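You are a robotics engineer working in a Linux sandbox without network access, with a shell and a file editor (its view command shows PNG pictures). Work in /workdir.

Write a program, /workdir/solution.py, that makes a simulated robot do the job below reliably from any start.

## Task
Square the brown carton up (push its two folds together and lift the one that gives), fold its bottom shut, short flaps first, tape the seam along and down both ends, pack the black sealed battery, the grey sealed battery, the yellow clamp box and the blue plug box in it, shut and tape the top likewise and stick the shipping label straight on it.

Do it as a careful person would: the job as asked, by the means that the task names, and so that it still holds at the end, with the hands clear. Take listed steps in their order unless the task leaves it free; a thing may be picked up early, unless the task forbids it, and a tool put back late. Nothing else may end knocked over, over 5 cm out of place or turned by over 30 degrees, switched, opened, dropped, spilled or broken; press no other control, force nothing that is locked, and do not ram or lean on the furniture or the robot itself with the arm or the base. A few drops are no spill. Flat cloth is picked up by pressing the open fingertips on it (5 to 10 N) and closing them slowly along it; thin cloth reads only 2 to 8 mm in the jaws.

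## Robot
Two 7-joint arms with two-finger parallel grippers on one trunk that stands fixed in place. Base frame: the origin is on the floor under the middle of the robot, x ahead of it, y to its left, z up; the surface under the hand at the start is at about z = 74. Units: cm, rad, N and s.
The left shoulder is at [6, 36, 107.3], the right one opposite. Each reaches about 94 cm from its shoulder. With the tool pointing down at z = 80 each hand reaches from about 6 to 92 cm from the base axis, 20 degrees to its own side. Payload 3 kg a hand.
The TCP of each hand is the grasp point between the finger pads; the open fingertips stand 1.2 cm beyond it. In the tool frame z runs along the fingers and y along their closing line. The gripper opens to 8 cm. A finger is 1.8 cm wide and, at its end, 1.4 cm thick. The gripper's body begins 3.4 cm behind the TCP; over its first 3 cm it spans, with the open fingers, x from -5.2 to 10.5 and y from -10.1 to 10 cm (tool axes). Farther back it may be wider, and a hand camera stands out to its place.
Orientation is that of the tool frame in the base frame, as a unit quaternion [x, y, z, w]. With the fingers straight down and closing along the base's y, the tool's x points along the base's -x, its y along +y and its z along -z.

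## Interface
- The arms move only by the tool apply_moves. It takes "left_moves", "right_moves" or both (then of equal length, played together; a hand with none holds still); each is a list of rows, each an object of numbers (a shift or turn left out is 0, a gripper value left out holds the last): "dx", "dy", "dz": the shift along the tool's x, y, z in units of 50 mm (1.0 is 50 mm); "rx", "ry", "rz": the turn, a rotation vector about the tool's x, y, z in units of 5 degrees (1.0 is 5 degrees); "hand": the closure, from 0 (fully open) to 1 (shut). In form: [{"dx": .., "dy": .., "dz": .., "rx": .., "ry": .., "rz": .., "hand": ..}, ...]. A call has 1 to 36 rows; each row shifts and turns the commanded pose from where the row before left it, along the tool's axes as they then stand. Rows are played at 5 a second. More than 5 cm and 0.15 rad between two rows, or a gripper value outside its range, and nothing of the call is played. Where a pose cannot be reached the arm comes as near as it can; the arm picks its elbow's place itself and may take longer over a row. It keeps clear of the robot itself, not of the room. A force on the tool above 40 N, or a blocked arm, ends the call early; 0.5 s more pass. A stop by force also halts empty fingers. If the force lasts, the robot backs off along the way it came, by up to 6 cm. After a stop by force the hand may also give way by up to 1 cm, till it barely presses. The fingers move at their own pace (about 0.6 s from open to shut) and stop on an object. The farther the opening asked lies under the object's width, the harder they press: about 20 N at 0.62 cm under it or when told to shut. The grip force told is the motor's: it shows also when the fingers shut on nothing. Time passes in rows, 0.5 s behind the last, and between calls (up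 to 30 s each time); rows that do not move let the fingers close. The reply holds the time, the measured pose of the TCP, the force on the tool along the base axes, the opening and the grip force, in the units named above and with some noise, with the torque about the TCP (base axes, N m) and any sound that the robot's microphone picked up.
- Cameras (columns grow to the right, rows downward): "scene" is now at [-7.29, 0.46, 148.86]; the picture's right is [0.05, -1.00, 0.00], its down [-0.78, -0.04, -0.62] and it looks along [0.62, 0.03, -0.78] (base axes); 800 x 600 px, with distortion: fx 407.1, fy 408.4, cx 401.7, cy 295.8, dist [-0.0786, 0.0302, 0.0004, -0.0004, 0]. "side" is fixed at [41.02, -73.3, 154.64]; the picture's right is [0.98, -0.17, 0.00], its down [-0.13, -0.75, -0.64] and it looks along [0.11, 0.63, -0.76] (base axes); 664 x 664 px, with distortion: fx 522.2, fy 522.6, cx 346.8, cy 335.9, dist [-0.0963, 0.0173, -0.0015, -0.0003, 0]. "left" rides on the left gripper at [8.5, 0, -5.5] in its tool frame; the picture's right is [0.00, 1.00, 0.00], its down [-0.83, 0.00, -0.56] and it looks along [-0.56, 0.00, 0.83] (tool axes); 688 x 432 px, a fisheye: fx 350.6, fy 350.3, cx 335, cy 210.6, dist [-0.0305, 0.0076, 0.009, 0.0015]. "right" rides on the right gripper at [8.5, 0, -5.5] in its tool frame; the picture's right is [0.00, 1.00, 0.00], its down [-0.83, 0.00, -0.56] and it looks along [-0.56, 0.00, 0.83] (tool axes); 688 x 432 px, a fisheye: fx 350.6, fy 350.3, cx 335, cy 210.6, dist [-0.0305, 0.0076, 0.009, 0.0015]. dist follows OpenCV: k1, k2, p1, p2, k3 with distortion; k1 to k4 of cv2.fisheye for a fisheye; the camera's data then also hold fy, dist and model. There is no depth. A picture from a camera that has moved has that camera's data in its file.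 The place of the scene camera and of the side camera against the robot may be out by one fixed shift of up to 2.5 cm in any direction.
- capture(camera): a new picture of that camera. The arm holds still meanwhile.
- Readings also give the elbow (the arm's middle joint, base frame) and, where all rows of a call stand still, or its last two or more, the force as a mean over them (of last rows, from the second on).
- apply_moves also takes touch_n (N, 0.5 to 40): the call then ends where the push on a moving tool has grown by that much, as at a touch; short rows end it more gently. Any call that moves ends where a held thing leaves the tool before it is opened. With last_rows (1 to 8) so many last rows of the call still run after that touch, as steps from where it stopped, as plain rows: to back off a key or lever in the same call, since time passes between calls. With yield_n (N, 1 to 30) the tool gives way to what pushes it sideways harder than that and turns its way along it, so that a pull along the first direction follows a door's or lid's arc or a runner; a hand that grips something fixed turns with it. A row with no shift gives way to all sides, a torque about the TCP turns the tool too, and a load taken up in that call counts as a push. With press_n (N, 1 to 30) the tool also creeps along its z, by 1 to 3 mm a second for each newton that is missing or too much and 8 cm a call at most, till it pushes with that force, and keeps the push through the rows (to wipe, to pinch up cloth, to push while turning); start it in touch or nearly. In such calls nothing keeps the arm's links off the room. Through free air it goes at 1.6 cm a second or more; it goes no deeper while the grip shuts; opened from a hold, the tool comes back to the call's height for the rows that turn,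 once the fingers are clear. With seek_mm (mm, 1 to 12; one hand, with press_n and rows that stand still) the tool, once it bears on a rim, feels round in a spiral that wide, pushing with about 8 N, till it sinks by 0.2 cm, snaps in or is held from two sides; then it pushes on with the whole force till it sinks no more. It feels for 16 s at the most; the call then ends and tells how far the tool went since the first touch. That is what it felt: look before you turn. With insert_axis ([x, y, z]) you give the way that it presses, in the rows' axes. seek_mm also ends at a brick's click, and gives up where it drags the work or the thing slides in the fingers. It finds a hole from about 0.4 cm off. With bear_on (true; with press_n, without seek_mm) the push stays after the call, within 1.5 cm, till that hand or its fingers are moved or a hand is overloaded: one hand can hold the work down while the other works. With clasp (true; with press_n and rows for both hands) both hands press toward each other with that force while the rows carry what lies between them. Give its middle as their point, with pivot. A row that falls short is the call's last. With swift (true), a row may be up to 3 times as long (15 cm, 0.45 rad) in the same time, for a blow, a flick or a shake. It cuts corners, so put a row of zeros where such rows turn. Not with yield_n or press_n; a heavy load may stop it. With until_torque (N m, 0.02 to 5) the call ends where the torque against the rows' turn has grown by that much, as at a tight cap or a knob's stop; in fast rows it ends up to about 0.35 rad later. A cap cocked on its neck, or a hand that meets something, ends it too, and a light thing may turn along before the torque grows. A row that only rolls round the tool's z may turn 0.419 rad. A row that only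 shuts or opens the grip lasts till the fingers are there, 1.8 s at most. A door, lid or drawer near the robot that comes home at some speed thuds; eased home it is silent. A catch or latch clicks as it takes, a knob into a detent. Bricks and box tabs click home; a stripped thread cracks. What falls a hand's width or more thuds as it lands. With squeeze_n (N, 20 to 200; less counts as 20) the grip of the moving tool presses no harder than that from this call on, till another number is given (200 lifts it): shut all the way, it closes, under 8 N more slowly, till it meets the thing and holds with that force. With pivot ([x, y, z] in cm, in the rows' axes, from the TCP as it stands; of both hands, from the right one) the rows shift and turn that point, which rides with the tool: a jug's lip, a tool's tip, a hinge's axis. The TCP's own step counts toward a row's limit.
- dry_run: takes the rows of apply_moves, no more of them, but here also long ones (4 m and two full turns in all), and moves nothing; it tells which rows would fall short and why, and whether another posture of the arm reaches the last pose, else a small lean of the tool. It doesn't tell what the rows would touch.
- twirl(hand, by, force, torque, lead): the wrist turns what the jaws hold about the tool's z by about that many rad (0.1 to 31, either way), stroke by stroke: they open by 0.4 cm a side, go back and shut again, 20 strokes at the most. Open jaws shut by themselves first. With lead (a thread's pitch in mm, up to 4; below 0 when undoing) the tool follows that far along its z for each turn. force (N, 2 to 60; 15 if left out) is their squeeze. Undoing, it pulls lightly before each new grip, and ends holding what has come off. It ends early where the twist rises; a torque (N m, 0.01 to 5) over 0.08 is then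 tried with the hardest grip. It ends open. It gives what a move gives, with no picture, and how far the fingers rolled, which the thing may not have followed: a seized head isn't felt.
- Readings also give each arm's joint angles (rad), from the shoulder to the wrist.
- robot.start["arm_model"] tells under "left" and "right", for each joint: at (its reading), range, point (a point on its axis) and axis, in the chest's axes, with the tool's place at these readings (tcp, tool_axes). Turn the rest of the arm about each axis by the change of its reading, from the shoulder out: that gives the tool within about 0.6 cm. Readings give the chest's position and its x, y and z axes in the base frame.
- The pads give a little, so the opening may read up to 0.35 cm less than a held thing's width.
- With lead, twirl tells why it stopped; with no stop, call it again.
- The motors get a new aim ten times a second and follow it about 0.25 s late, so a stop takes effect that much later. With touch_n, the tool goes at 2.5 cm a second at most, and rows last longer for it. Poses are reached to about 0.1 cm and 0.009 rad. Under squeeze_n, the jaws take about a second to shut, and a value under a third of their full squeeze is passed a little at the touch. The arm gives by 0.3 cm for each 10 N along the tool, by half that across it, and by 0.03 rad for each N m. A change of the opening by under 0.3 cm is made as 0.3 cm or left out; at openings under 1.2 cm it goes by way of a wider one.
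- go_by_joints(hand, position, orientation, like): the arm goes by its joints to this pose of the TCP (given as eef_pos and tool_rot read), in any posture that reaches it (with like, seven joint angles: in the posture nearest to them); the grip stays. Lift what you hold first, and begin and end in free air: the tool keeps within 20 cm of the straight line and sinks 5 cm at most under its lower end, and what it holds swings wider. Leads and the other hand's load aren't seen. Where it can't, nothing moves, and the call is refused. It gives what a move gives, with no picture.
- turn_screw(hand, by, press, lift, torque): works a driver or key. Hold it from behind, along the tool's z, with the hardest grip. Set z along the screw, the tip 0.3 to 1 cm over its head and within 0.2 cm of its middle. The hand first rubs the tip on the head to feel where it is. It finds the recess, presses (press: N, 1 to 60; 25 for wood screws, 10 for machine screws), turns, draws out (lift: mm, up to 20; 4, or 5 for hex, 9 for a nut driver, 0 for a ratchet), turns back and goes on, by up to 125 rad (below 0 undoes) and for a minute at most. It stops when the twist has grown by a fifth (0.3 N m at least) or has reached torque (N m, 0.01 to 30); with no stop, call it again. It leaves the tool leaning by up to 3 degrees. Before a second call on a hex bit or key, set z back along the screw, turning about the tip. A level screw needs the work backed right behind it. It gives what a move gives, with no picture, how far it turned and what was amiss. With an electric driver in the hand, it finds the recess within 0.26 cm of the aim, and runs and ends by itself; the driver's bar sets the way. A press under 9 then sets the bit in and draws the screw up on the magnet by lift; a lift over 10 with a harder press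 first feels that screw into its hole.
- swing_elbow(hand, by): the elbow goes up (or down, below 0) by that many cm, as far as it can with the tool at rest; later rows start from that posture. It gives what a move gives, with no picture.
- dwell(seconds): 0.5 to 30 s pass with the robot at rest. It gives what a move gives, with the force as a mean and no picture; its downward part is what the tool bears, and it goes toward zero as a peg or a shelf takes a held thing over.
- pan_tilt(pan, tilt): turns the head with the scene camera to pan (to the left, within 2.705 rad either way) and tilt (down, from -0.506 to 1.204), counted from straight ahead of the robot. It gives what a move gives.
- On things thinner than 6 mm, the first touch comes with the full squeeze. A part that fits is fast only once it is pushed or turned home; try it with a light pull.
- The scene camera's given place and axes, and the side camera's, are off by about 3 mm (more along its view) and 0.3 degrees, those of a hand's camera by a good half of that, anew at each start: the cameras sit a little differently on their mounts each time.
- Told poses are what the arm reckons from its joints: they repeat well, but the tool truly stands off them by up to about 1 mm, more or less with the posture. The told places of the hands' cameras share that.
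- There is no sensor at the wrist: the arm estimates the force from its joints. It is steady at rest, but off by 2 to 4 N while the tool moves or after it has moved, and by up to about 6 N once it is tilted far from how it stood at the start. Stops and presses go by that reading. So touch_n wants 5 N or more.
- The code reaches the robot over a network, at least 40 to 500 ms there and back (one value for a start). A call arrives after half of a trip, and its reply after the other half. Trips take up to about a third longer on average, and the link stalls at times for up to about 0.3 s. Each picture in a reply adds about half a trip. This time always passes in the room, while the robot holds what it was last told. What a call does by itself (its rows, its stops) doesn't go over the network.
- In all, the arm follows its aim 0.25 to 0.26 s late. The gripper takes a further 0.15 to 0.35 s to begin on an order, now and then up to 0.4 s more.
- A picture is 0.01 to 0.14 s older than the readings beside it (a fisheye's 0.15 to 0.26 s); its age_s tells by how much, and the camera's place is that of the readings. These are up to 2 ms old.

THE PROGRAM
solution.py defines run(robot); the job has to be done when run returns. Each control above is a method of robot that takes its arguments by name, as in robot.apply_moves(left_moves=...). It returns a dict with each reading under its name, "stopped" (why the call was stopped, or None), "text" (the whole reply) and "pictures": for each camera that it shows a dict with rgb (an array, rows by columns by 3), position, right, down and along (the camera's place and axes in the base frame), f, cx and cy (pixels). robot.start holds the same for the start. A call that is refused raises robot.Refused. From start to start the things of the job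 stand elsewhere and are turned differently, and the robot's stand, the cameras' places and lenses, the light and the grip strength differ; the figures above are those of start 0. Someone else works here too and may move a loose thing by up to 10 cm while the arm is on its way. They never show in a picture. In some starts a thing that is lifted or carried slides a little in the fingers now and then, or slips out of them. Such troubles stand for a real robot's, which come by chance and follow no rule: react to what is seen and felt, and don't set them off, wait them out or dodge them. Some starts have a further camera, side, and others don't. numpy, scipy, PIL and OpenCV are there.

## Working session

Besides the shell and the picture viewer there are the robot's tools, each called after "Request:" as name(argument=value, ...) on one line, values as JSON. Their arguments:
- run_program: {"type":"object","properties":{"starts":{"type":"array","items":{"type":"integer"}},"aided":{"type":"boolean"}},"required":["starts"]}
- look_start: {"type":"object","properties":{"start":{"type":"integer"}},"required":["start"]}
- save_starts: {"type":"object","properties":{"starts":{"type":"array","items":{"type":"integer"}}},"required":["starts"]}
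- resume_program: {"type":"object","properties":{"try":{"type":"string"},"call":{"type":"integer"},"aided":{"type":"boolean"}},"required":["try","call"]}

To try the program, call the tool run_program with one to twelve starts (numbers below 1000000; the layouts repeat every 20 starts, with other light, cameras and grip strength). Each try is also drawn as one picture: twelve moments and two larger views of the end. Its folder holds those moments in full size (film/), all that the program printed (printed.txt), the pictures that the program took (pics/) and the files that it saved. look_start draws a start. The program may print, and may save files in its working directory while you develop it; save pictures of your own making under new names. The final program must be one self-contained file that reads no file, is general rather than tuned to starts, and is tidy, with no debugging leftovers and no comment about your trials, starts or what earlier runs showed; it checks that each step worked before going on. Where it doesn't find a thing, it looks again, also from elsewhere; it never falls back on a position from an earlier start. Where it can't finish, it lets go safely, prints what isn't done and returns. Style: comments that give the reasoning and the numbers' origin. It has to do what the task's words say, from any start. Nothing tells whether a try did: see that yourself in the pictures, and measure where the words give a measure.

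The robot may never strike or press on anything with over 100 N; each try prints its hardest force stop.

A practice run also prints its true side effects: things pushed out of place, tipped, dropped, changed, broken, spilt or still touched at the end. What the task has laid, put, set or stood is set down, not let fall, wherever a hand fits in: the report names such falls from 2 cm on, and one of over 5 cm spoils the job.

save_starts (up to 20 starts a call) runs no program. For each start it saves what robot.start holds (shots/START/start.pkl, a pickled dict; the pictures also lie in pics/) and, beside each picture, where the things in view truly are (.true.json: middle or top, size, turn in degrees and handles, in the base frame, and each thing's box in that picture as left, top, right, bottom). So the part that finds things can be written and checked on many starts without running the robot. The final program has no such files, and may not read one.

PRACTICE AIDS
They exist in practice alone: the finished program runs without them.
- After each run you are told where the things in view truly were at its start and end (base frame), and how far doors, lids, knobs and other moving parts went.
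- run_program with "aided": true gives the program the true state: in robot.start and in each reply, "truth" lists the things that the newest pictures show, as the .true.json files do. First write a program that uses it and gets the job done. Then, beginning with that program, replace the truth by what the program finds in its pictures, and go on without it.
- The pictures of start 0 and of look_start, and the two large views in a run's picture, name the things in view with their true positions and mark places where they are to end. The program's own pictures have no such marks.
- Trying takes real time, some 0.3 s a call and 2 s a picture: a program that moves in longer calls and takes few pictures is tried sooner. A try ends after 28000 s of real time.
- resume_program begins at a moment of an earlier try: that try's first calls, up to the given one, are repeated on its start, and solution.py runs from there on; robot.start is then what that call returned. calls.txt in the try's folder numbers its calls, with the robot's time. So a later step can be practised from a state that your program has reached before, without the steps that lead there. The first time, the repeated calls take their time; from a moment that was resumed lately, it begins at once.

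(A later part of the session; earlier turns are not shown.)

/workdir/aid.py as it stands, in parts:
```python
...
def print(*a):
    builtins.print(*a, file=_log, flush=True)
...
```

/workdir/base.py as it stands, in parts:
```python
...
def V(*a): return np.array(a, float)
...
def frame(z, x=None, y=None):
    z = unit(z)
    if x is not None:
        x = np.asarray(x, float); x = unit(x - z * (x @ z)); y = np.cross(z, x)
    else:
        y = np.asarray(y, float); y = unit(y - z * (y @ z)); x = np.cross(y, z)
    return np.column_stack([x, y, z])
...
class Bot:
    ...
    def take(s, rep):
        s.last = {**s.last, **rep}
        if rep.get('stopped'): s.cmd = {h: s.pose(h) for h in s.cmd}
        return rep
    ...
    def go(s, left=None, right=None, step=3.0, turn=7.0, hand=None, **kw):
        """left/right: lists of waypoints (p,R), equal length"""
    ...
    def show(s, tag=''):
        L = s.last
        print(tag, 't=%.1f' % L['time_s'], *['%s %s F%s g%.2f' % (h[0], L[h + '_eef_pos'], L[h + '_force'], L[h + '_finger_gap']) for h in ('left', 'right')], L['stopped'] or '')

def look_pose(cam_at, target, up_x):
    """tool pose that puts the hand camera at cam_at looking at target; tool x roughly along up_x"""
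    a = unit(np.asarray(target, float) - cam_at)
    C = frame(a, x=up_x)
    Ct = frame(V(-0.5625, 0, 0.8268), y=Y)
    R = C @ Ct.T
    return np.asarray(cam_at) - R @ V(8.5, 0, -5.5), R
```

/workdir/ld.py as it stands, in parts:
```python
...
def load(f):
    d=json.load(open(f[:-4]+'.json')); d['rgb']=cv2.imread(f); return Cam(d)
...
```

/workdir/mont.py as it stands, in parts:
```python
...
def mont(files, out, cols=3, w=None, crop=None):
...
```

```bash
cd /workdir; for r in 025 030 031 032 033; do echo "=== $r"; head -3 runs/${r}_start5/calls.txt | cut -c1-150; awk '/^def run/,0' runs/${r}_start5/solution.py; done; grep -n "def cp" -A8 runs/038_start5/solution.py
```

```text
=== 025
1 2.5 s apply_moves
2 4.6 s apply_moves
3 7.2 s apply_moves
def run(robot):
    b = Bot(robot); b.snap('scene'); b.snap('side'); HL=18.65; H=18.3
    b.grip('right',.6); b.go(right=(b.cmd['right'][0]+5*Z,None)); c,yaw=box(b); sb(b,'start')
    def S(sg,a,r=6.6):
        a=math.radians(a); R=frame(tilt(-sg*Y,12),x=sg*Y)
        return at(c+sg*Y*(8.68+r*math.sin(a)-.18*math.cos(a))+Z*(HL+r*math.cos(a)+.18*math.sin(a)),R,(.9,0,1.2))
    def SS(seq): return dict(left=[S(1,*a) for a in seq],right=[S(-1,*a) for a in seq])
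    b.go(left=(c+16*Y+33*Z,frame(tilt(-Y,12),x=Y-X)),right=(c-12*Y+33*Z,frame(tilt(Y,12),x=-Y)),hand=.6,step=4.5,turn=8)
    b.go(**SS([(-7,11),(-12,6.8)]),step=2); sb(b,'in'); b.show()
    b.go(**SS([(0,),(15,),(30,)]),step=1); sb(b,30)
    b.go(**SS([(45,),(60,)]),step=1); sb(b,60)
    b.take(robot.dwell(seconds=5)); sb(b,'held')
    b.go(**SS([(40,),(20,),(15,9),(20,14)]),step=2); sb(b,'free','scene')
    b.go(right=(c-28*Y+32*Z,frame(tilt(Y,10),x=-Y-X)),left=[(c+12*Y+33*Z,DOWN)],hand=1,step=4.5,turn=8)
    c,yaw=box(b); R=frame(tilt(-Y,15),x=-Y)
    for s in (1,-1):
        def F(a,r=8.6,dz=0):
            a=math.radians(a); q=c+s*X*(12.17-r*math.sin(a))+(H+r*math.cos(a)+dz)*Z-.3*Y
            return at(q,R,(-.9,0,1.2))
        b.go(left=[F(0,12),F(0,9.3)],step=3,turn=8)
        b.go(left=F(0,8),step=.25,touch_n=7); b.show('touch'); dz=(b.pose('left')[0]-F(0)[0])[2]; print(dz)
        for a in (10,25,45,70,90):
            r=b.go(left=[F(a-4,8.6,dz-.3),F(a,8.6,dz-.3)],step=.8); sb(b,a)
            if r['stopped']: return
        for a in (100,110,118):
            r=b.go(left=F(a,8.6,dz-.3+(a-90)*.02),step=.5,touch_n=15); sb(b,a)
            if r['stopped']: break
        b.take(robot.dwell(seconds=8 if s==1 else 3)); sb(b,'held')
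        b.go(left=[F(a,r) for a,r in ((90,8.6),(70,8.6),(50,10),(30,13))],step=1.5); sb(b,'up','scene')
        c,yaw=box(b)
=== 030
1 2.5 s apply_moves
2 4.6 s apply_moves
3 7.2 s apply_moves
def run(robot):
    b = Bot(robot); HL=18.65; H=18.3; c=V(49.8,4.2,74)
    print(b.last['left_elbow'],b.last['left_joint angles'])
    r=b.take(robot.swing_elbow(hand='left',by=12)); print(b.last['left_elbow'],b.last['left_joint angles'])
    R=frame(tilt(-Y,25),x=-Y)
    def Hd(h): return at(c+2.8*Y+(H+h)*Z,R,(-.9,0,1.2))
    d=rot(Z,35)@X; Re=frame(tilt(d,20),x=-d)
    def E(a,r=8.6,dz=-.3):
        a=math.radians(a); return at(c-9.5*X-Y*(8.68-r*math.sin(a))+Z*(HL+r*math.cos(a)+dz),Re,(.9,0,1.2))
    b.cmd['right']=E(10)
    for a in ((20,30),(40,)):
        r=b.go(right=[E(k) for k in a],step=.8); sb(b,a,'side')
    def P(a,r=6.8):
        a=math.radians(a); R=frame(tilt(-Y,40),x=Y)
        return at(c+2*X+Y*(8.68-r*math.sin(a)+.18*math.cos(a))+Z*(HL+r*math.cos(a)+.18*math.sin(a)),R,(-.9 if a<math.radians(50) else .9,0,1.2))
    r=b.go(left=[(Hd(6)[0]+2*Y,None),(Hd(14)[0]+12*Y,None),(c+24*Y+34*Z,frame(-Z,x=-X-Y)),(c+28*Y+34*Z,frame(tilt(-Y,10),x=-X+Y)),P(-45,14),P(-45,7.2)],step=4,turn=8); sb(b,'out')
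    if r['stopped']: return
    b.grip('left',.6)
    for a in ((50,60,70),(80,)):
        r=b.go(right=[E(k) for k in a],step=.8); sb(b,a)
        if r['stopped']: return
    r=b.go(right=[E(89,8.4,0.1),E(89,5,0.1)],step=.8); sb(b,90,'side')
    for a in ((-30,-15,0),(15,30),(45,),(60,),(75,),(88,)):
        r=b.go(left=[P(k) for k in a],step=1); sb(b,a)
        if r['stopped']: return
    b.take(robot.dwell(seconds=8)); sb(b,'held','scene side')
    seq=[(70,6),(52,6),(30,7),(10,10),(0,16)]
    b.go(left=[P(*a) for a in seq],right=[E(*a,.3) for a in seq],step=2); sb(b,'free','scene')
=== 031
1 2.5 s apply_moves
2 4.6 s apply_moves
3 7.2 s apply_moves
def run(robot):
    b = Bot(robot); HL=18.65; H=18.3; c=V(49.8,4.0,74); b.snap('side')
    d=rot(Z,35)@X; Re=frame(tilt(d,20),x=-d)
    def E(a,r=8.6,dz=-.3):
        a=math.radians(a); return at(c-9.5*X-Y*(8.68-r*math.sin(a))+Z*(HL+r*math.cos(a)+dz),Re,(.9,0,1.2))
    def P(a,r=6.8):
        a=math.radians(a); R=frame(tilt(-Y,40),x=Y)
        return at(c+2*X+Y*(8.68-r*math.sin(a)+.18*math.cos(a))+Z*(HL+r*math.cos(a)+.18*math.sin(a)),R,(-.9 if a<math.radians(50) else .9,0,1.2))
    b.go(right=E(89,8.4,.1),step=.8); b.take(robot.dwell(seconds=3))
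    def Q(h): return at(c-6*X-4.5*Y+Z*(HL+.18+h),Re,(.9,0,1.2))
    b.go(right=[E(60,9,.8),Q(5.5),Q(3)],step=1.5); sb(b,'over')
    b.go(right=Q(.3),step=.8); sb(b,'down')
    r=b.go(right=[b.cmd['right']]*5, press_n=14, bear_on=True); sb(b,'press'); b.show()
    for a in ((-30,-15,0),(15,30),(45,60),(75,88)):
        r=b.go(left=[P(k) for k in a],step=1); sb(b,a)
        if r['stopped']: return
    b.take(robot.dwell(seconds=5)); sb(b,'held','scene side')
    seq=[(70,6),(52,6),(30,7),(10,10),(0,16)]
    b.cmd['right']=b.pose('right')
    b.go(left=[P(*a) for a in seq],right=[Q(h) for h in (1,3,6,9,12)],step=2); sb(b,'free')
    b.go(right=(V(45,-30,100),DOWN),left=(V(45,25,108),frame(-Z,x=Y-X)),step=4.5,turn=8); sb(b,'free','scene side')
=== 032
1 2.5 s apply_moves
2 4.6 s apply_moves
3 7.2 s apply_moves
def run(robot):
    b = Bot(robot); HL=18.65; H=18.3; c=V(49.8,4.0,74); b.snap('side')
    d=rot(Z,35)@X; Re=frame(tilt(d,20),x=-d)
    def E(a,r=8.6,dz=-.3):
        a=math.radians(a); return at(c-9.5*X-Y*(8.68-r*math.sin(a))+Z*(HL+r*math.cos(a)+dz),Re,(.9,0,1.2))
    def P(a,r=6.8):
        a=math.radians(a); R=frame(tilt(-Y,40),x=Y)
        return at(c+2*X+Y*(8.68-r*math.sin(a)+.18*math.cos(a))+Z*(HL+r*math.cos(a)+.18*math.sin(a)),R,(-.9 if a<math.radians(50) else .9,0,1.2))
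    b.go(right=E(89,8.4,.1),step=.8); b.take(robot.dwell(seconds=3))
    def Q(h): return at(c-6*X-4.5*Y+Z*(HL+.18+h),Re,(.9,0,1.2))
    b.go(right=[E(70,8.6,0),E(50,10,1.5),Q(9)],step=1.5); sb(b,'over'); b.go(right=Q(4)); sb(b,'4')
    b.go(right=Q(.3),step=.8); sb(b,'down')
    r=b.go(right=[b.cmd['right']]*5, press_n=14, bear_on=True); sb(b,'press'); b.show()
    for a in ((-30,-15,0),(15,30),(45,60),(75,88)):
        r=b.go(left=[P(k) for k in a],step=1); sb(b,a)
        if r['stopped']: return
    b.take(robot.dwell(seconds=5)); sb(b,'held','scene side')
    seq=[(70,6),(52,6),(30,7),(10,10),(0,16)]
    b.cmd['right']=b.pose('right')
    b.go(left=[P(*a) for a in seq],right=[Q(h) for h in (1,3,6,9,12)],step=2); sb(b,'free')
    b.go(right=(V(45,-30,100),DOWN),left=(V(45,25,108),frame(-Z,x=Y-X)),step=4.5,turn=8); sb(b,'free','scene side')
=== 033
1 2.5 s apply_moves
2 4.6 s apply_moves
3 7.2 s apply_moves
def run(robot):
    b = Bot(robot); HL=18.65; H=18.3; b.snap('side'); c,yaw=box(b)
    def P(a,r=6.8):
        a=math.radians(a); R=frame(tilt(-Y,40),x=Y)
        return at(c+2*X+Y*(8.68-r*math.sin(a)+.18*math.cos(a))+Z*(HL+r*math.cos(a)+.18*math.sin(a)),R,(-.9 if a<math.radians(50) else .9,0,1.2))
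    Re=frame(tilt(Y,30),x=-Y)
    def Q(h,y=-3): return at(c+y*Y+Z*(HL+.18+h),Re,(.9,0,1.2))
    b.go(right=[Q(10,-6),Q(6,-3.5)],step=3); sb(b,'over')
    b.go(right=[Q(3,-3.5),Q(.2,-3.)],step=.8); sb(b,'down')
    r=b.go(right=[b.cmd['right']]*5, press_n=8, bear_on=True); sb(b,'press')
    for a in ((-30,-15,0),(15,30),(45,60),(75,88)):
        r=b.go(left=[P(k,6.8 if k<50 else 6) for k in a],step=1); sb(b,a)
        if r['stopped']: return
    b.take(robot.dwell(seconds=5)); sb(b,'held','scene side')
    seq=[(70,6),(52,6),(30,7),(10,10),(0,16)]
    b.cmd['right']=b.pose('right')
    b.go(left=[P(*a) for a in seq],right=[Q(h,y) for h,y in ((1,-3),(3,-3.5),(6,-5),(9,-7),(12,-9))],step=2); sb(b,'free')
    b.go(right=(V(45,-30,100),DOWN),left=(V(45,25,108),frame(-Z,x=Y-X)),step=4.5,turn=8); sb(b,'free','scene side')
179:def cp(sg,c,half,roll,slope):
180-    R=rot(Y,roll)@frame(-sg*Y,x=Z)@rot(Y,-slope)
181-    return at(c+sg*(half+.9*abs(math.sin(math.radians(slope))))*Y,R,(0,0,1.2))
182-def run(robot):
183-    b = Bot(robot); c=V(49.4,3.25,74)
184-    grip=V(46.03,-35.32,76.95); R=frame(-Z,x=-yawv(35)); p,RL=b.cmd['left']=b.pose('left')
185-    r=b.go(right=[gunpose(V(31,-4,98),n=-35),gunpose(V(40,-13,98),n=-25),gunpose(V(62,-20,92),n=-8),(grip+30*Z,R),(grip+1*Z,R)],left=[(p+5*Z,RL),(p+8*Z+12*Y,RL),(p+8*Z+16*Y,RL),(p+8*Z+16*Y,RL),(p+8*Z+16*Y,RL)],step=3.5)
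186-    if r['stopped']: return
187-    b.go(right=(grip,R),step=.5); b.grip('right',.4); b.go(right=(grip+18*Z,R),step=4); b.snap('scene'); print(th(b,'red tape gun'))
```

```bash
cd /workdir; for r in 034 036; do echo "=== $r"; awk '/^def run/,0' runs/${r}_start5/solution.py; cut -c1-170 runs/${r}_start5/log.txt; done; cut -c1-200 runs/045_start5/log.txt; ls runs/045_start5
```

```text
=== 034
def run(robot):
    b = Bot(robot); top=18.83; b.snap('side'); b.snap('scene'); c,yaw=box(b)
    g = T(b)['red tape gun']; gx=yawv(g['yaw']); G=frame(Z,x=gx)
    grip=V(*g['centre'])+G@V(-5.5,-1.83,0); R=frame(-Z,x=-gx)
    d=rot(Z,-52)@X; RL=frame(tilt(d,33),x=-d)
    def Hd(h): return at(c-7.5*X+(top+h)*Z,RL,(.9,0,1.2))
    b.go(right=[(grip+10*Z,R),(grip,R)],left=[Hd(12),Hd(6)],hand=0,step=4)
    b.grip('right',1,squeeze_n=200); b.go(left=Hd(.3),step=.8); sb(b,'left')
    b.go(left=[b.cmd['left']]*5,press_n=16,bear_on=True); sb(b,'press'); b.show()
    def Gp(x,h,y=0): return gunpose(c+x*X+y*Y+(top+h)*Z)
    r=b.go(right=[(grip+12*Z,R),(grip+30*Z,R),Gp(17,-2,-24),Gp(17,-2),Gp(15,-5)],step=3); sb(b,'there','scene side'); print(roller(b)-c,th(b,'red tape gun'))
    if r['stopped']: return
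    def log(t): sb(b,t); print('   ',np.round(roller(b)-c-top*Z,2),b.last['right_wrist_torque'],th(b,'red tape gun')['centre'])
    b.go(right=Gp(12.5,-5),step=.4,touch_n=6); log('touch')
    x=(roller(b)-c)[0]; x=(b.cmd['right'][0]-Gp(0,-5)[0])[0]
    b.still(n=3); log('still')
    b.go(right=Gp(x-.2,-2.5),step=.6); log('up1')
    b.go(right=Gp(x-.2,0),step=.6); log('up2')
    b.go(right=[Gp(12.2+1.0*math.cos(a),1.0*math.sin(a)) for a in (.5,1,1.57)],step=.6); log('corner'); b.snap('scene'); b.snap('side')
    b.go(right=Gp(8,.95),step=.8); log(8)
    b.go(right=Gp(3,.95),step=.8); log(3); b.snap('scene'); b.snap('side'); b.snap('right')
    print([t for t in b.last['truth'] if 'tape' in t['name']])
left B[49.4, 4.0, 92.1] y179 fb=87 kb=86 lb=90 rb=90 | [0.6, -0.8, 7.5] [-2.0, -0.3, 0.0] 
press B[49.4, 3.6, 92.1] y180 fb=90 kb=90 kt=2 lb=90 rb=90 | [-4.8, 0.5, 20.4] [-1.5, -0.5, -1.0] 
 t=230.7 l [42.08, 3.01, 94.33] F[-4.8, 0.5, 20.4] g7.92 r [46.03, -35.32, 76.95] F[-1.5, -0.5, -1.0] g2.18 
there B[49.4, 3.7, 92.1] y180 fb=90 kb=90 lb=90 rb=90 w=87 | [-4.4, 1.7, 14.3] [6.4, 0.5, -0.8] 
[15.61945449  0.01762129 14.24625348] {'centre': [59.7, 3.6, 102.2], 'yaw': 0.0, 'tilt': 90, 'size': [30.7, 12.5, 5.8], 'handles': [[52.4, 3.6, 108.3]]}
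touch fb=90 kb=90 kt=3 lb=90 rb=90 w=87 | [-4.6, 2.1, 19.9] [1.0, -0.7, -4.2] row 4 (right hand): F changed by as much as was asked; the 
    [15.48 -0.04 -4.22] [0.31, -0.14, 0.49] [59.3, 3.5, 102.4]
still B[49.4, 3.7, 92.1] y180 fb=90 kb=90 kt=2 lb=90 rb=90 | [-1.9, 0.6, 13.3] [1.6, -0.4, -1.7] 
    [15.51 -0.   -4.23] [0.15, -0.22, 0.5] [59.2, 3.5, 102.4]
up1 B[49.4, 3.6, 92.1] y180 fb=90 kb=90 kt=3 lb=90 rb=90 | [-3.7, -0.7, 14.8] [2.0, -0.9, -3.2] 
    [14.24 -0.13 -2.55] [0.18, 0.12, 0.52] [58.9, 3.5, 104.4]
up2 fb=90 kb=90 kt=3 lb=90 rb=90 | [-3.9, 0.0, 20.8] [0.9, -0.4, -4.1] 
    [14.09 -0.1  -0.06] [0.09, 0.21, 0.61] [58.8, 3.5, 106.9]
corner B[49.4, 3.7, 92.1] y180 fb=90 kb=90 kt=2 lb=90 rb=90 | [-2.4, -0.8, 14.4] [2.0, 0.3, 0.4] 
    [12.41 -0.03  1.16] [0.19, -0.6, 0.54] [56.8, 3.6, 108.0]
8 B[49.4, 3.6, 92.1] y180 fb=90 kb=90 kt=2 lb=90 rb=90 | [-4.1, 2.3, 19.9] [1.8, -1.2, 5.0] 
    [ 8.37 -0.05  1.34] [-0.13, -0.77, 0.84] [52.7, 3.5, 108.2]
3 B[49.4, 3.6, 92.1] y180 fb=90 kb=90 kt=2 lb=90 rb=90 | [-3.2, 2.2, 18.8] [0.7, -1.2, 2.7] 
    [ 3.27 -0.04  1.34] [0.24, -0.5, 0.51] [47.6, 3.5, 108.2]
[{'name': 'red tape gun', 'centre': [47.6, 3.5, 108.2], 'size': [30.7, 12.5, 5.8], 'yaw': 0.0, 'tilt': 90, 'foot_top_z': [92.3, 124.1], 'handles': [[40.4, 3.5, 114.4]]}]
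=== 036
def run(robot):
    b = Bot(robot); top=18.83; c=V(49.1,3.4,74); b.snap('scene')
    def Gp(x,h,l=8,y=0): return gunpose(c+x*X+y*Y+(top+h)*Z,n=-l)
    def go(t,*w,**k):
        r=b.go(right=list(w),**{**dict(step=.6,turn=3),**k}); print(t,np.round(roller(b)-c-top*Z,1),*gtrue(b,c+top*Z),b.last['right_force'],b.last['right_wrist_torque'][1],r.get('heard'),r['stopped'] or ''); return r
    go(-5,Gp(-5,1.05,20),step=.8)
    go(-12,Gp(-12.3,1.1,50),step=.8)
    go('corner',Gp(-13.2,.9,52),Gp(-13.9,0,55),Gp(-13.8,-.8,55))
    go('in',Gp(-13.2,-1.5,55))
    go('d3',Gp(-13.2,-3.5,55))
    go('down',Gp(-13.2,-5.5,55))
    for l in (48,42,38,34,30):
        if go(l,Gp(-13.2,-5.5,l),turn=2)['stopped']: break
    go('off',Gp(-15,-5.5,30))
    go('off2',Gp(-17,-3,30))
    go('off3',Gp(-18,0,30,-8),step=1); b.snap('scene'); sb(b)
-5 [-4.5  0.2  1.3] lean 21 [-4.7  0.2  1.1] [2.2, -0.1, 6.1] -0.33 rip, rip 
-12 [-12.1   0.1   1.1] lean 51 [-11.9   0.1   1.2] [1.1, 0.1, 0.4] -0.09 rip, rip, rip 
corner [-13.7   0.2  -1. ] lean 55 [-13.8   0.1  -1.1] [-0.4, -0.1, -3.4] 0.18 None 
in [-13.4   0.2  -1.9] lean 53 [-13.7   0.2  -2.1] [-3.7, 0.5, -3.1] 0.62 None 
d3 [-13.4   0.1  -3.8] lean 54 [-13.5   0.1  -4.1] [-3.4, 0.2, -3.1] 0.77 rip 
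down [-13.4   0.2  -5.8] lean 54 [-13.5   0.2  -6.1] [-3.2, 0.0, -2.8] 0.81 None 
48 [-13.4   0.2  -5.8] lean 46 [-13.6   0.1  -6. ] [-4.1, -1.4, -4.6] 0.76 None 
42 [-13.4   0.2  -5.8] lean 40 [-13.7   0.1  -6. ] [-5.6, 0.4, -4.0] 1.01 snap 
38 [-13.6   0.1  -5.8] lean 37 [-13.7   0.1  -5.9] [-5.3, -0.5, -3.2] 1.07 None 
34 [-13.6   0.2  -5.6] lean 32 [-13.9   0.1  -5.8] [-9.9, -0.5, 0.6] 1.05 None 
30 [-13.8   0.3  -5.5] lean 27 [-14.4   0.2  -5.7] [-14.6, 0.2, 6.8] 1.19 None 
off [-14.8   0.1  -5.6] lean 29 [-15.3   0.   -5.9] [0.0, -1.4, -5.1] 0.24 None 
off2 [-16.9   0.1  -3.2] lean 29 [-17.3   0.   -3.4] [-0.1, -0.3, -4.7] 0.45 None 
off3 [-17.8  -7.9  -0.2] lean 29 [-18.3  -8.   -0.5] [0.1, -1.2, -4.1] 0.33 None 
 B[49.7, 3.2, 92.1] y180 fb=90 kb=90 rb=90 | [3.3, 0.7, 15.8] [0.1, -1.2, -4.1] 
press B[48.9, 3.4, 74.8] y0 fb=90 ft=90 kb=90 kt=90 lb=90 lt=90 w=87 | [-4.2, 6.5, 11.2] [-1.9, 1.0, -0.5] 
there B[49.0, 3.3, 74.8] y1 fb=90 ft=90 kb=90 kt=90 lb=90 lt=90 w=87 | [-5.1, 7.5, 13.8] [0.5, -1.5, -3.3] 
      [15.  -0.  -4.9] ('lean 7', array([14.8,  0. , -5.1])) None [0.695, 0.627, -0.421, 1.836, 1.991, 1.515, 0.62]
wall B[49.0, 3.3, 74.8] y1 fb=90 ft=90 kb=90 kt=90 lb=90 lt=90 w=87 | [-5.1, 7.3, 13.6] [5.9, 0.0, -5.2] 
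      [13.9 -0.  -4.9] ('lean 9', array([13.7, -0.1, -5.1])) rip [0.709, 0.581, -0.415, 1.902, 1.988, 1.508, 0.56]
half B[49.0, 3.3, 74.8] y1 fb=90 ft=90 kb=90 kt=90 lb=90 lt=90 w=87 | [-4.8, 7.3, 13.6] [1.0, -1.4, 3.1] 
      [1.1 0.  1.3] ('lean 7', array([0.8, 0.1, 1.1])) rip, rip, rip, rip, rip [0.824, 0.166, -0.393, 2.307, 1.957, 1.346, 0.513]
aside B[49.0, 3.3, 74.8] y1 fb=90 ft=90 kb=90 kt=90 lb=90 lt=90 rt=90 w=87 | [-2.9, 1.0, 5.9] [0.5, -0.5, 4.6] 
      [1.1 0.1 1.3] ('lean 7', array([0.8, 0.1, 1.1])) None [0.824, 0.166, -0.391, 2.307, 1.957, 1.346, 0.515]
-12 B[49.0, 3.3, 74.8] y1 fb=90 ft=90 kb=90 kt=90 lb=90 lt=90 rt=90 w=87 | [-5.6, 5.0, 12.9] [0.1, -1.1, 0.3] 
      [-12.1   0.    1.2] ('lean 50', array([-12.2,   0.1,   1.1])) None [0.983, -0.257, -0.106, 2.939, 2.393, 1.206, -0.593]
corner B[49.0, 3.3, 74.8] y1 fb=90 ft=90 kb=90 kt=90 lb=90 lt=90 rt=90 w=87 | [-5.0, 4.4, 12.2] [-2.6, -1.0, -4.5] 
      [-13.5  -0.1  -1.9] ('lean 53', array([-13.6,   0. ,  -2.2])) rip [0.997, -0.126, -0.077, 2.967, 2.47, 1.326, -0.761]
down B[49.0, 3.3, 74.8] y1 fb=90 ft=90 kb=90 kt=90 lb=90 lt=90 rt=90 w=87 | [-4.4, 4.8, 15.6] [-4.5, -1.4, -3.9] 
      [-13.4   0.   -7.3] ('lean 53', array([-13.6,   0. ,  -7.6])) rip, snap, rip [0.972, 0.129, -0.08, 2.916, 2.463, 1.501, -0.871]
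cut B[49.2, 3.2, 74.8] y1 fb=90 ft=90 kb=90 kt=90 lb=90 lt=90 rt=90 w=87 | [1.6, 3.7, 13.2] [-11.5, -1.2, -0.5] 
      [-14.    0.2  -7.1] ('lean 37', array([-14.3,   0.2,  -7.4])) None [0.913, 0.021, -0.119, 2.873, 2.339, 1.4, -0.476]
off B[49.2, 3.2, 74.8] y1 fb=90 ft=90 kb=90 kt=90 lb=90 lt=90 rt=90 w=87 | [0.4, 4.7, 14.3] [0.9, -1.4, -5.2] 
      [-17.8  -3.9   3.1] ('lean 34', array([-18.2,  -3.8,   2.8])) snap [1.326, -0.656, -0.506, 3.03, 2.264, 0.86, -0.325]
back B[49.2, 3.2, 74.8] y1 fb=90 ft=90 kt=90 lb=90 lt=90 rt=90 w=87 | [-0.6, -0.1, -1.0] [-0.3, 0.2, -5.5] 
      [ 14.4 -30.3  -6.5] ('lean 89', array([ 14.3, -34.4, -11. ])) None [2.267, -0.421, -2.454, 2.621, -0.963, 0.319, 0.096]
{'centre': [49.2, -31.2, 76.9], 'yaw': 35.0, 'tilt': 0, 'size': [30.7, 12.5, 5.8], 'handles': [[42.5, -37.9, 76.9]]}
SHORT ['left hand out of reach, approached as far as the arm can: row 8 (row 8: the arm is stretched; short by 3.1 cm and 0.105 rad)']
calls.txt
film
film.png
log.txt
pics
printed.txt
solution.py
```

```bash
cd /workdir; cat mont.py; python3 -c "
from mont import mont
mont(['shots/%d/pics/000_scene.png'%k for k in (5,6,12,15)],'v/a.png',2,800)"; ls shots/5/pics; cat shots/5/pics/000_scene.true.json | python3 -c "
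import json,sys
d=json.load(sys.stdin)
for t in (d if isinstance(d,list) else d['things']): print(t)"
```

```text
import sys, cv2, numpy as np
def mont(files, out, cols=3, w=None, crop=None):
    ims=[]
    for f in files:
        im=cv2.imread(f)
        if crop: im=im[crop[1]:crop[3],crop[0]:crop[2]]
        if w: im=cv2.resize(im,(w,int(im.shape[0]*w/im.shape[1])),interpolation=cv2.INTER_AREA if w<im.shape[1] else cv2.INTER_CUBIC)
        im=im.copy()
        cv2.putText(im,f[-28:],(3,14),0,0.45,(0,255,255),1)
        ims.append(im)
    H=max(i.shape[0] for i in ims); W=max(i.shape[1] for i in ims)
    rows=(len(ims)+cols-1)//cols
    M=np.zeros((rows*H,cols*W,3),np.uint8)
    for k,i in enumerate(ims):
        M[k//cols*H:k//cols*H+i.shape[0],k%cols*W:k%cols*W+i.shape[1]]=i
    cv2.imwrite(out,M)
if __name__=='__main__':
    mont(sys.argv[4:],sys.argv[1],int(sys.argv[2]),int(sys.argv[3]) or None)
000_left.json
000_left.png
000_left.true.json
000_right.json
000_right.png
000_right.true.json
000_scene.json
000_scene.png
000_scene.true.json
000_side.json
000_side.png
000_side.true.json
{'name': 'brown carton', 'centre': [49.0, 13.3, 74.2], 'size': [24.0, 10.1, 0.4], 'yaw': -86.0, 'tilt': 0, 'foot_top_z': [74.0, 74.3]}
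{'name': 'black sealed battery', 'centre': [53.5, 33.4, 76.9], 'size': [9.7, 4.3, 5.8], 'yaw': 175.0, 'tilt': 0, 'foot_top_z': [74.0, 79.8], 'box': [312, 288, 343, 327]}
{'name': 'brown carton inside', 'top': [44.5, 13.0, 82.8], 'size': [22.8, 15.8], 'yaw': -86.0}
{'name': 'grey sealed battery', 'centre': [73.4, 32.6, 76.9], 'size': [9.7, 2.5, 5.8], 'yaw': -49.0, 'tilt': 0, 'foot_top_z': [74.0, 79.8], 'box': [335, 249, 367, 275]}
{'name': 'yellow clamp box', 'centre': [46.4, 51.3, 76.0], 'size': [8.5, 5.0, 4.0], 'yaw': 40.0, 'tilt': 0, 'foot_top_z': [74.0, 78.0], 'box': [244, 301, 273, 337]}
{'name': 'blue plug box', 'centre': [70.5, 16.9, 76.2], 'size': [8.0, 4.5, 4.5], 'yaw': -33.0, 'tilt': 0, 'foot_top_z': [74.0, 78.5], 'box': [383, 261, 412, 291]}
{'name': 'shipping label', 'centre': [70.5, -25.0, 81.5], 'size': [7.6, 11.4, 0.0], 'yaw': -90.0, 'tilt': 0, 'foot_top_z': [81.4, 81.6], 'box': [528, 266, 558, 298]}
{'name': 'brown carton back top flap', 'centre': [59.5, -3.0, 75.2], 'handles': [[62.9, -2.8, 75.2]], 'moves': 'turns', 'axis': [-0.07, 1.0, 0.0], 'pivot': [55.2, -3.3, 75.2], 'now': 0.0, 'shut_open': [90.0, 0.0], 'box': [417, 298, 503, 330]}
{'name': 'brown carton back wall', 'centre': [50.1, -3.6, 75.2], 'moves': 'turns', 'axis': [-1.0, -0.07, 0.0], 'pivot': [50.9, -15.6, 75.0], 'now': 178.0, 'shut_open': [90.0, 0.0], 'box': [411, 321, 507, 363]}
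{'name': 'brown carton front top flap', 'centre': [58.3, 13.9, 74.2], 'handles': [[61.8, 14.2, 74.2]], 'moves': 'turns', 'axis': [0.07, -1.0, 0.0], 'pivot': [54.0, 13.7, 74.2], 'now': 0.0, 'shut_open': [90.0, 0.0], 'box': [414, 301, 419, 322]}
{'name': 'brown carton left top flap', 'centre': [57.7, 17.4, 74.9], 'handles': [[61.2, 17.7, 74.9]], 'moves': 'turns', 'axis': [-0.07, 1.0, -0.03], 'pivot': [53.4, 17.1, 74.9], 'now': 0.0, 'shut_open': [90.0, 0.0], 'box': [356, 296, 417, 322]}
{'name': 'brown carton back bottom flap', 'centre': [40.7, -4.2, 75.2], 'handles': [[37.5, -8.4, 75.2]], 'moves': 'turns', 'axis': [0.07, -1.0, 0.0], 'pivot': [45.1, -4.0, 75.2], 'now': 0.0, 'shut_open': [90.0, 0.0], 'box': [409, 352, 509, 394]}
{'name': 'brown carton left wall', 'centre': [48.8, 16.8, 74.9], 'moves': 'turns', 'axis': [-1.0, -0.07, 0.0], 'pivot': [49.3, 8.3, 75.0], 'now': 2.0, 'shut_open': [90.0, 0.0], 'box': [347, 318, 415, 351]}
{'name': 'label feeder', 'centre': [73.1, -25.0, 77.7], 'size': [12.0, 11.8, 7.5], 'yaw': -90.0, 'tilt': 0, 'foot_top_z': [74.0, 81.5], 'box': [515, 260, 564, 308]}
{'name': 'carton leaflet', 'centre': [92.9, 0.0, 87.3], 'size': [42.0, 19.3, 26.5], 'yaw': -90.0, 'tilt': 0, 'foot_top_z': [74.0, 100.5], 'box': [393, 158, 539, 269]}
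{'name': 'brown carton front bottom flap', 'centre': [39.6, 12.7, 74.2], 'handles': [[35.9, 16.4, 74.2]], 'moves': 'turns', 'axis': [-0.07, 1.0, 0.0], 'pivot': [43.9, 13.0, 74.2], 'now': 0.0, 'shut_open': [90.0, 0.0], 'box': [340, 354, 436, 387]}
```

View /workdir/v/a.png

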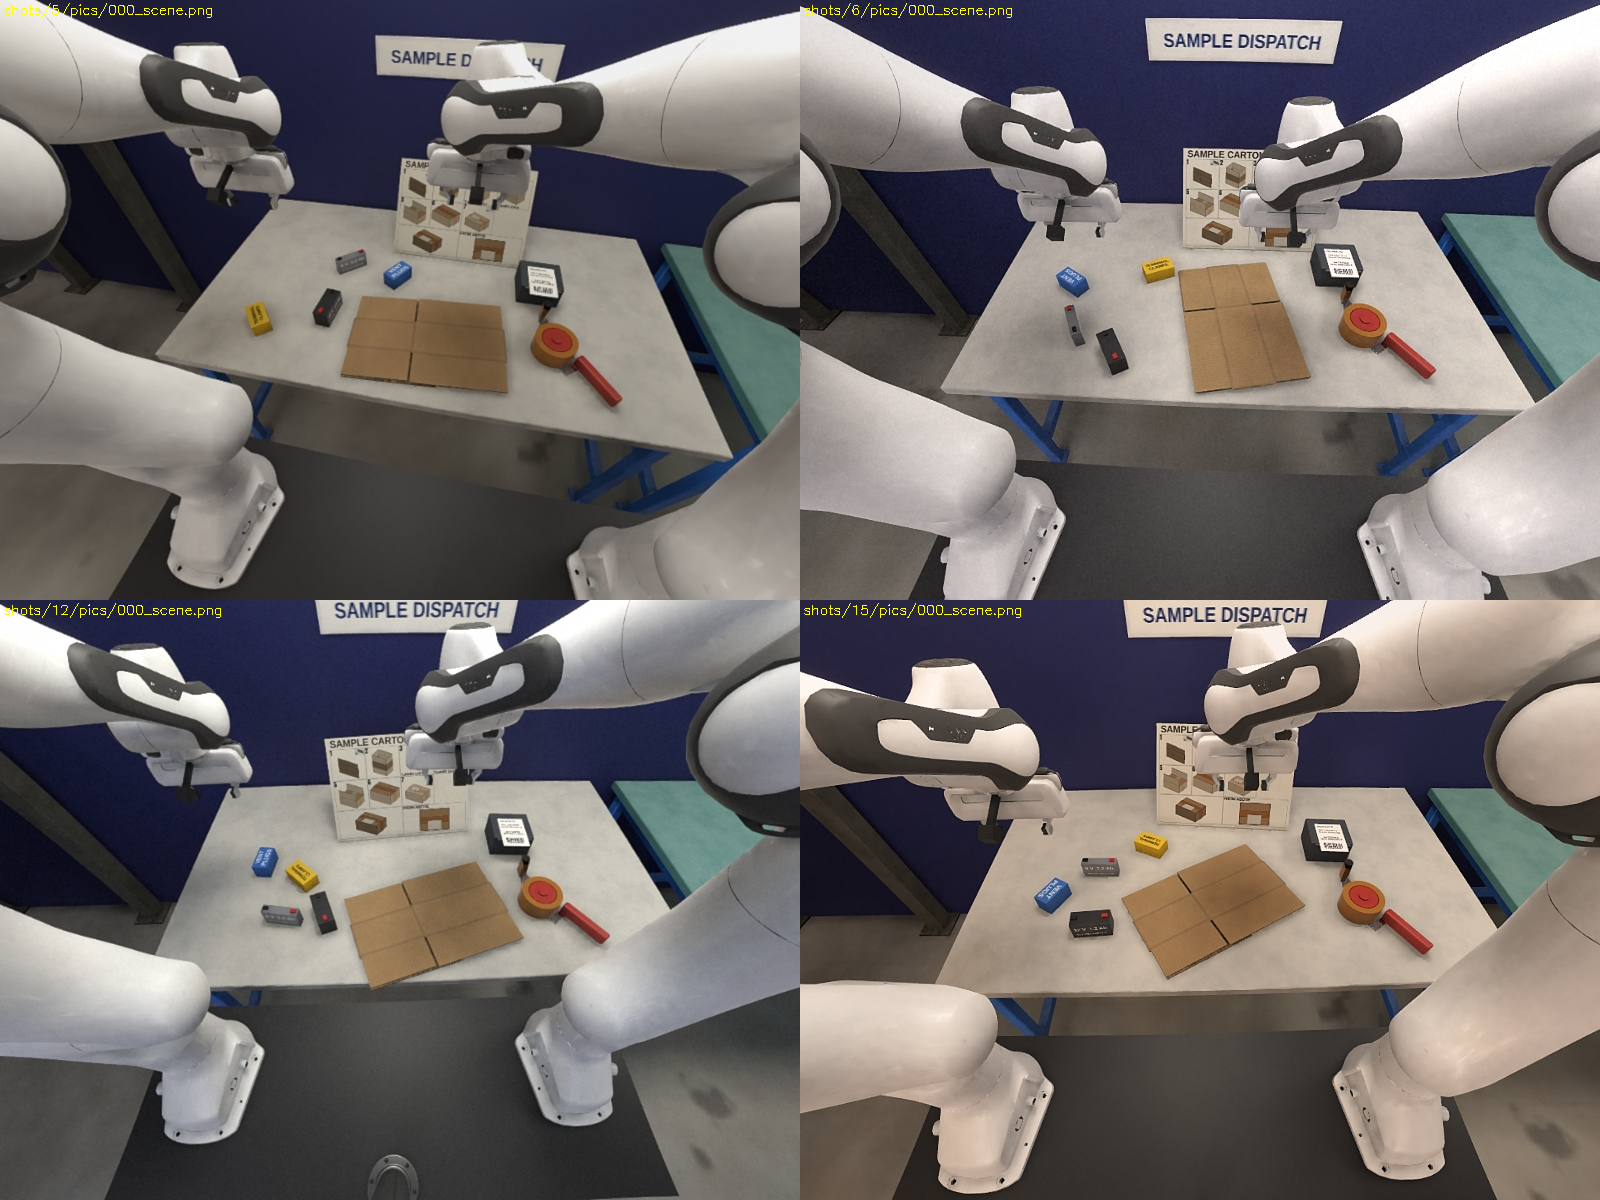

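```bash
cd /workdir; cat > e13.py <<'E'
def run(robot):
    b = Bot(robot); out={}
    b.take(robot.pan_tilt(pan=0.0,tilt=0.9))
    def snap(tag,c):
        p=b.snap(c); out[tag+c]=b.last.get('truth')
    b.go(left=(V(42,42,110),frame(-Z,x=Y-X)),right=(V(42,-42,110),frame(-Z,x=-Y-X)),step=4.5,turn=8); snap('a','scene'); b.show()
    b.go(left=look_pose(V(45,36,120),V(58,30,74),-X),right=look_pose(V(42,-22,120),V(55,-18,74),-X),step=4.5,turn=8); snap('b','left'); snap('b','right'); b.show()
    print(b.last['left_joint angles'],b.last['right_joint angles'])
    b.go(left=look_pose(V(48,28,116),V(52,4,78),Y),right=look_pose(V(48,-22,116),V(52,4,78),-Y),step=4.5,turn=8); snap('c','left'); snap('c','right'); snap('c','scene'); b.show()
    print(b.last['left_joint angles'],b.last['right_joint angles'])
    json.dump(out,open('truth.json','w'))
E
cat base.py camlib.py aid.py e13.py > solution.py
```

```text
(no output)
```

Request:
run_program(starts=[0,1,2,3,4,6,7,8,9,10,12,14], aided=true)

```text
start 0: the program ran to its end; ended at 12 s after 10 calls; force stops 0; side effects: none; picture: runs/050_start0/film.png
truly, at the start (base frame, cm): brown carton middle [43.2, -5.8, 74.2], turned -82.0 degrees; black sealed battery middle [40.6, 14.4, 76.9], turned 77.0 degrees; brown carton inside top [38.8, -6.5, 82.8], turned -82.0 degrees; grey sealed battery middle [58.9, 22.3, 76.9], turned -57.0 degrees; yellow clamp box middle [48.5, 32.6, 76.0], turned 30.0 degrees; blue plug box middle [66.3, 3.9, 76.2], turned 57.0 degrees; shipping label middle [72.8, -38.3, 81.5], turned -95.0 degrees; brown carton right top flap middle [55.1, -24.8, 74.5], turned to -0.0 degrees (shut 90.0, open 0.0); brown carton back top flap middle [55.0, -21.3, 75.2],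 turned to 0.0 degrees (shut 90.0, open 0.0); label feeder middle [75.4, -38.5, 77.7], turned -95.0 degrees; brown carton right wall middle [46.2, -26.2, 74.5], turned to 2.0 degrees (shut 90.0, open 0.0); red tape gun middle [50.1, -49.4, 76.9], turned 31.0 degrees; brown carton back wall middle [45.7, -22.7, 75.2], turned to 178.0 degrees (shut 90.0, open 0.0); brown carton right bottom flap middle [37.3, -27.4, 74.5], turned to -0.0 degrees (shut 90.0, open 0.0); brown carton back bottom flap middle [36.4, -24.0, 75.2], turned to 0.0 degrees (shut 90.0, open 0.0); carton leaflet middle [93.8, -23.7, 87.3], turned -91.0 degrees
truly, at the end (base frame, cm): brown carton middle [43.2, -5.8, 74.2], turned -82.0 degrees; black sealed battery middle [40.6, 14.4, 76.9], turned 77.0 degrees; brown carton inside top [38.8, -6.5, 82.8], turned -82.0 degrees; grey sealed battery middle [58.9, 22.3, 76.9], turned -57.0 degrees; yellow clamp box middle [48.5, 32.6, 76.0], turned 30.0 degrees; blue plug box middle [66.3, 3.9, 76.2], turned 57.0 degrees; shipping label middle [72.8, -38.3, 81.5], turned -95.0 degrees; brown carton back wall middle [45.7, -22.7, 75.2], turned to 178.0 degrees (shut 90.0, open 0.0); brown carton back top flap middle [55.0, -21.3, 75.2], turned to 0.0 degrees (shut 90.0, open 0.0); brown carton front top flap middle [52.5, -4.5, 74.2], turned to 0.0 degrees (shut 90.0, open 0.0); brown carton left wall middle [42.7, -2.4, 74.9], turned to 2.0 degrees (shut 90.0, open 0.0); brown carton left top flap middle [51.6, -1.1, 74.9], turned to 0.0 degrees (shut 90.0, open 0.0); brown carton right wall middle [46.2, -26.2, 74.5], turned to 2.0 degrees (shut 90.0, open 0.0); brown carton right top flap middle [55.1, -24.8, 74.5], turned to -0.0 degrees (shut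 90.0, open 0.0); brown carton back bottom flap middle [36.4, -24.0, 75.2], turned to 0.0 degrees (shut 90.0, open 0.0); brown carton front bottom flap middle [33.9, -7.2, 74.2], turned to 0.0 degrees (shut 90.0, open 0.0)
truly, parts that move: brown carton right top flap turns from 90 (shut) to 0 (open) degrees: -0 at the start, -0 to -0 on the way, -0 at the end; brown carton back top flap turns from 90 (shut) to 0 (open) degrees: 0 at the start, 0 to 0 on the way, 0 at the end; brown carton right wall turns from 90 (shut) to 0 (open) degrees: 2 at the start, 2 to 2 on the way, 2 at the end; brown carton back wall turns from 90 (shut) to 0 (open) degrees: 178 at the start, 178 to 178 on the way, 178 at the end; brown carton right bottom flap turns from 90 (shut) to 0 (open) degrees: -0 at the start, -0 to -0 on the way, -0 at the end; brown carton back bottom flap turns from 90 (shut) to 0 (open) degrees: 0 at the start, 0 to 0 on the way, 0 at the end; brown carton front top flap turns from 90 (shut) to 0 (open) degrees: 0 at the start, 0 to 0 on the way, 0 at the end; brown carton left wall turns from 90 (shut) to 0 (open) degrees: 2 at the start, 2 to 2 on the way, 2 at the end

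start 1: the program ran to its end; ended at 12 s after 10 calls; force stops 0; side effects: none; picture: runs/050_start1/film.png
truly, at the start (base frame, cm): brown carton middle [43.1, 8.4, 74.2], turned -83.0 degrees; black sealed battery middle [45.0, 26.8, 76.9], turned -179.0 degrees; brown carton inside top [38.7, 7.8, 82.8], turned -83.0 degrees; grey sealed battery middle [37.6, 39.5, 76.9], turned 81.0 degrees; yellow clamp box middle [63.9, 15.5, 76.0], turned 167.0 degrees; blue plug box middle [64.9, 40.4, 76.2], turned 139.0 degrees; shipping label middle [63.0, -34.0, 81.5], turned -91.0 degrees; brown carton back top flap middle [54.5, -7.4, 75.2], turned to 0.0 degrees (shut 90.0, open 0.0); brown carton back wall middle [45.1, -8.5, 75.2], turned to 178.0 degrees (shut 90.0, open 0.0); brown carton back bottom flap middle [35.8, -9.6, 75.2], turned to 0.0 degrees (shut 90.0, open 0.0); brown carton front top flap middle [52.4, 9.5, 74.2], turned to 0.0 degrees (shut 90.0, open 0.0); label feeder middle [65.6, -34.0, 77.7], turned -91.0 degrees; brown carton left top flap middle [51.6, 12.9, 74.9], turned to 0.0 degrees (shut 90.0, open 0.0); red tape gun middle [39.4, -34.7, 76.9], turned 34.0 degrees; brown carton left wall middle [42.7, 11.8, 74.9], turned to 2.0 degrees (shut 90.0, open 0.0); carton leaflet middle [83.1, 4.3, 87.3], turned -83.0 degrees
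truly, at the end (base frame, cm): brown carton middle [43.1, 8.4, 74.2], turned -83.0 degrees; black sealed battery middle [45.0, 26.8, 76.9], turned -179.0 degrees; brown carton inside top [38.7, 7.8, 82.8], turned -83.0 degrees; grey sealed battery middle [37.6, 39.5, 76.9], turned 81.0 degrees; yellow clamp box middle [63.9, 15.5, 76.0], turned 167.0 degrees; blue plug box middle [64.9, 40.4, 76.2], turned 139.0 degrees; shipping label middle [63.0, -34.0, 81.5], turned -91.0 degrees; brown carton back wall middle [45.1, -8.5, 75.2], turned to 178.0 degrees (shut 90.0, open 0.0); brown carton left top flap middle [51.6, 12.9, 74.9], turned to 0.0 degrees (shut 90.0, open 0.0); brown carton back top flap middle [54.5, -7.4, 75.2], turned to 0.0 degrees (shut 90.0, open 0.0); brown carton left wall middle [42.7, 11.8, 74.9], turned to 2.0 degrees (shut 90.0, open 0.0); brown carton front top flap middle [52.4, 9.5, 74.2], turned to 0.0 degrees (shut 90.0, open 0.0); brown carton back bottom flap middle [35.8, -9.6, 75.2], turned to 0.0 degrees (shut 90.0, open 0.0); brown carton left bottom flap middle [33.7, 10.8, 74.9], turned to 0.0 degrees (shut 90.0, open 0.0); red tape gun middle [39.4, -34.7, 76.9], turned 34.0 degrees; brown carton front bottom flap middle [33.8, 7.2, 74.2], turned to 0.0 degrees (shut 90.0, open 0.0)
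truly, parts that move: brown carton back top flap turns from 90 (shut) to 0 (open) degrees: 0 at the start, 0 to 0 on the way, 0 at the end; brown carton back wall turns from 90 (shut) to 0 (open) degrees: 178 at the start, 178 to 178 on the way, 178 at the end; brown carton back bottom flap turns from 90 (shut) to 0 (open) degrees: 0 at the start, 0 to 0 on the way, 0 at the end; brown carton front top flap turns from 90 (shut) to 0 (open) degrees: 0 at the start, 0 to 0 on the way, 0 at the end; brown carton left top flap turns from 90 (shut) to 0 (open) degrees: 0 at the start, 0 to 0 on the way, 0 at the end; brown carton left wall turns from 90 (shut) to 0 (open) degrees: 2 at the start, 2 to 2 on the way, 2 at the end; brown carton left bottom flap turns from 90 (shut) to 0 (open) degrees: 0 at the start, 0 to 0 on the way, 0 at the end; brown carton front bottom flap turns from 90 (shut) to 0 (open) degrees: 0 at the start, 0 to 0 on the way, 0 at the end

start 2: the program ran to its end; ended at 14 s after 10 calls; force stops 0; side effects: none; picture: runs/050_start2/film.png
truly, at the start (base frame, cm): brown carton middle [44.3, 8.2, 74.2], turned -74.0 degrees; black sealed battery middle [48.5, 29.0, 76.9], turned -165.0 degrees; brown carton inside top [40.0, 7.0, 82.8], turned -74.0 degrees; grey sealed battery middle [35.0, 41.9, 76.9], turned -62.0 degrees; yellow clamp box middle [44.9, 40.9, 76.0], turned 171.0 degrees; blue plug box middle [59.9, 32.0, 76.2], turned 115.0 degrees; shipping label middle [67.0, -28.1, 81.5], turned -86.0 degrees; brown carton back top flap middle [57.9, -5.6, 75.2], turned to 0.0 degrees (shut 90.0, open 0.0); brown carton right top flap middle [58.5, -9.1, 74.5], turned to -0.0 degrees (shut 90.0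, open 0.0); brown carton back wall middle [48.9, -8.1, 75.2], turned to 178.0 degrees (shut 90.0, open 0.0); brown carton right wall middle [49.9, -11.5, 74.5], turned to 2.0 degrees (shut 90.0, open 0.0); carton leaflet middle [87.6, 2.9, 87.3], turned -91.0 degrees; brown carton front top flap middle [53.4, 10.8, 74.2], turned to 0.0 degrees (shut 90.0, open 0.0); brown carton left top flap middle [52.0, 14.0, 74.9], turned to 0.0 degrees (shut 90.0, open 0.0); label feeder middle [69.6, -27.9, 77.7], turned -86.0 degrees; brown carton back bottom flap middle [39.9, -10.7, 75.2], turned to 0.0 degrees (shut 90.0, open 0.0)
truly, at the end (base frame, cm): black sealed battery middle [48.5, 29.0, 76.9], turned -165.0 degrees; brown carton inside top [40.0, 7.0, 82.8], turned -74.0 degrees; grey sealed battery middle [35.0, 41.9, 76.9], turned -62.0 degrees; yellow clamp box middle [44.9, 40.9, 76.0], turned 171.0 degrees; blue plug box middle [59.9, 32.0, 76.2], turned 115.0 degrees; shipping label middle [67.0, -28.1, 81.5], turned -86.0 degrees; brown carton back wall middle [48.9, -8.1, 75.2], turned to 178.0 degrees (shut 90.0, open 0.0); brown carton left top flap middle [52.0, 14.0, 74.9], turned to 0.0 degrees (shut 90.0, open 0.0); brown carton right wall middle [49.9, -11.5, 74.5], turned to 2.0 degrees (shut 90.0, open 0.0); brown carton back bottom flap middle [39.9, -10.7, 75.2], turned to 0.0 degrees (shut 90.0, open 0.0); brown carton left wall middle [43.4, 11.6, 74.9], turned to 2.0 degrees (shut 90.0, open 0.0); brown carton right bottom flap middle [41.2, -13.9, 74.5], turned to -0.0 degrees (shut 90.0, open 0.0); brown carton front top flap middle [53.4, 10.8, 74.2], turned to 0.0 degrees (shut 90.0, open 0.0); brown carton back top flap middle [57.9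, -5.6, 75.2], turned to 0.0 degrees (shut 90.0, open 0.0); brown carton right top flap middle [58.5, -9.1, 74.5], turned to -0.0 degrees (shut 90.0, open 0.0); red tape gun middle [45.0, -32.8, 76.9], turned 33.0 degrees
truly, parts that move: brown carton back top flap turns from 90 (shut) to 0 (open) degrees: 0 at the start, 0 to 0 on the way, 0 at the end; brown carton right top flap turns from 90 (shut) to 0 (open) degrees: -0 at the start, -0 to -0 on the way, -0 at the end; brown carton back wall turns from 90 (shut) to 0 (open) degrees: 178 at the start, 178 to 178 on the way, 178 at the end; brown carton right wall turns from 90 (shut) to 0 (open) degrees: 2 at the start, 2 to 2 on the way, 2 at the end; brown carton front top flap turns from 90 (shut) to 0 (open) degrees: 0 at the start, 0 to 0 on the way, 0 at the end; brown carton left top flap turns from 90 (shut) to 0 (open) degrees: 0 at the start, 0 to 0 on the way, 0 at the end; brown carton back bottom flap turns from 90 (shut) to 0 (open) degrees: 0 at the start, 0 to 0 on the way, 0 at the end; brown carton right bottom flap turns from 90 (shut) to 0 (open) degrees: -0 at the start, -0 to -0 on the way, -0 at the end

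start 3: the program ran to its end; ended at 12 s after 10 calls; force stops 0; side effects: none; picture: runs/050_start3/film.png
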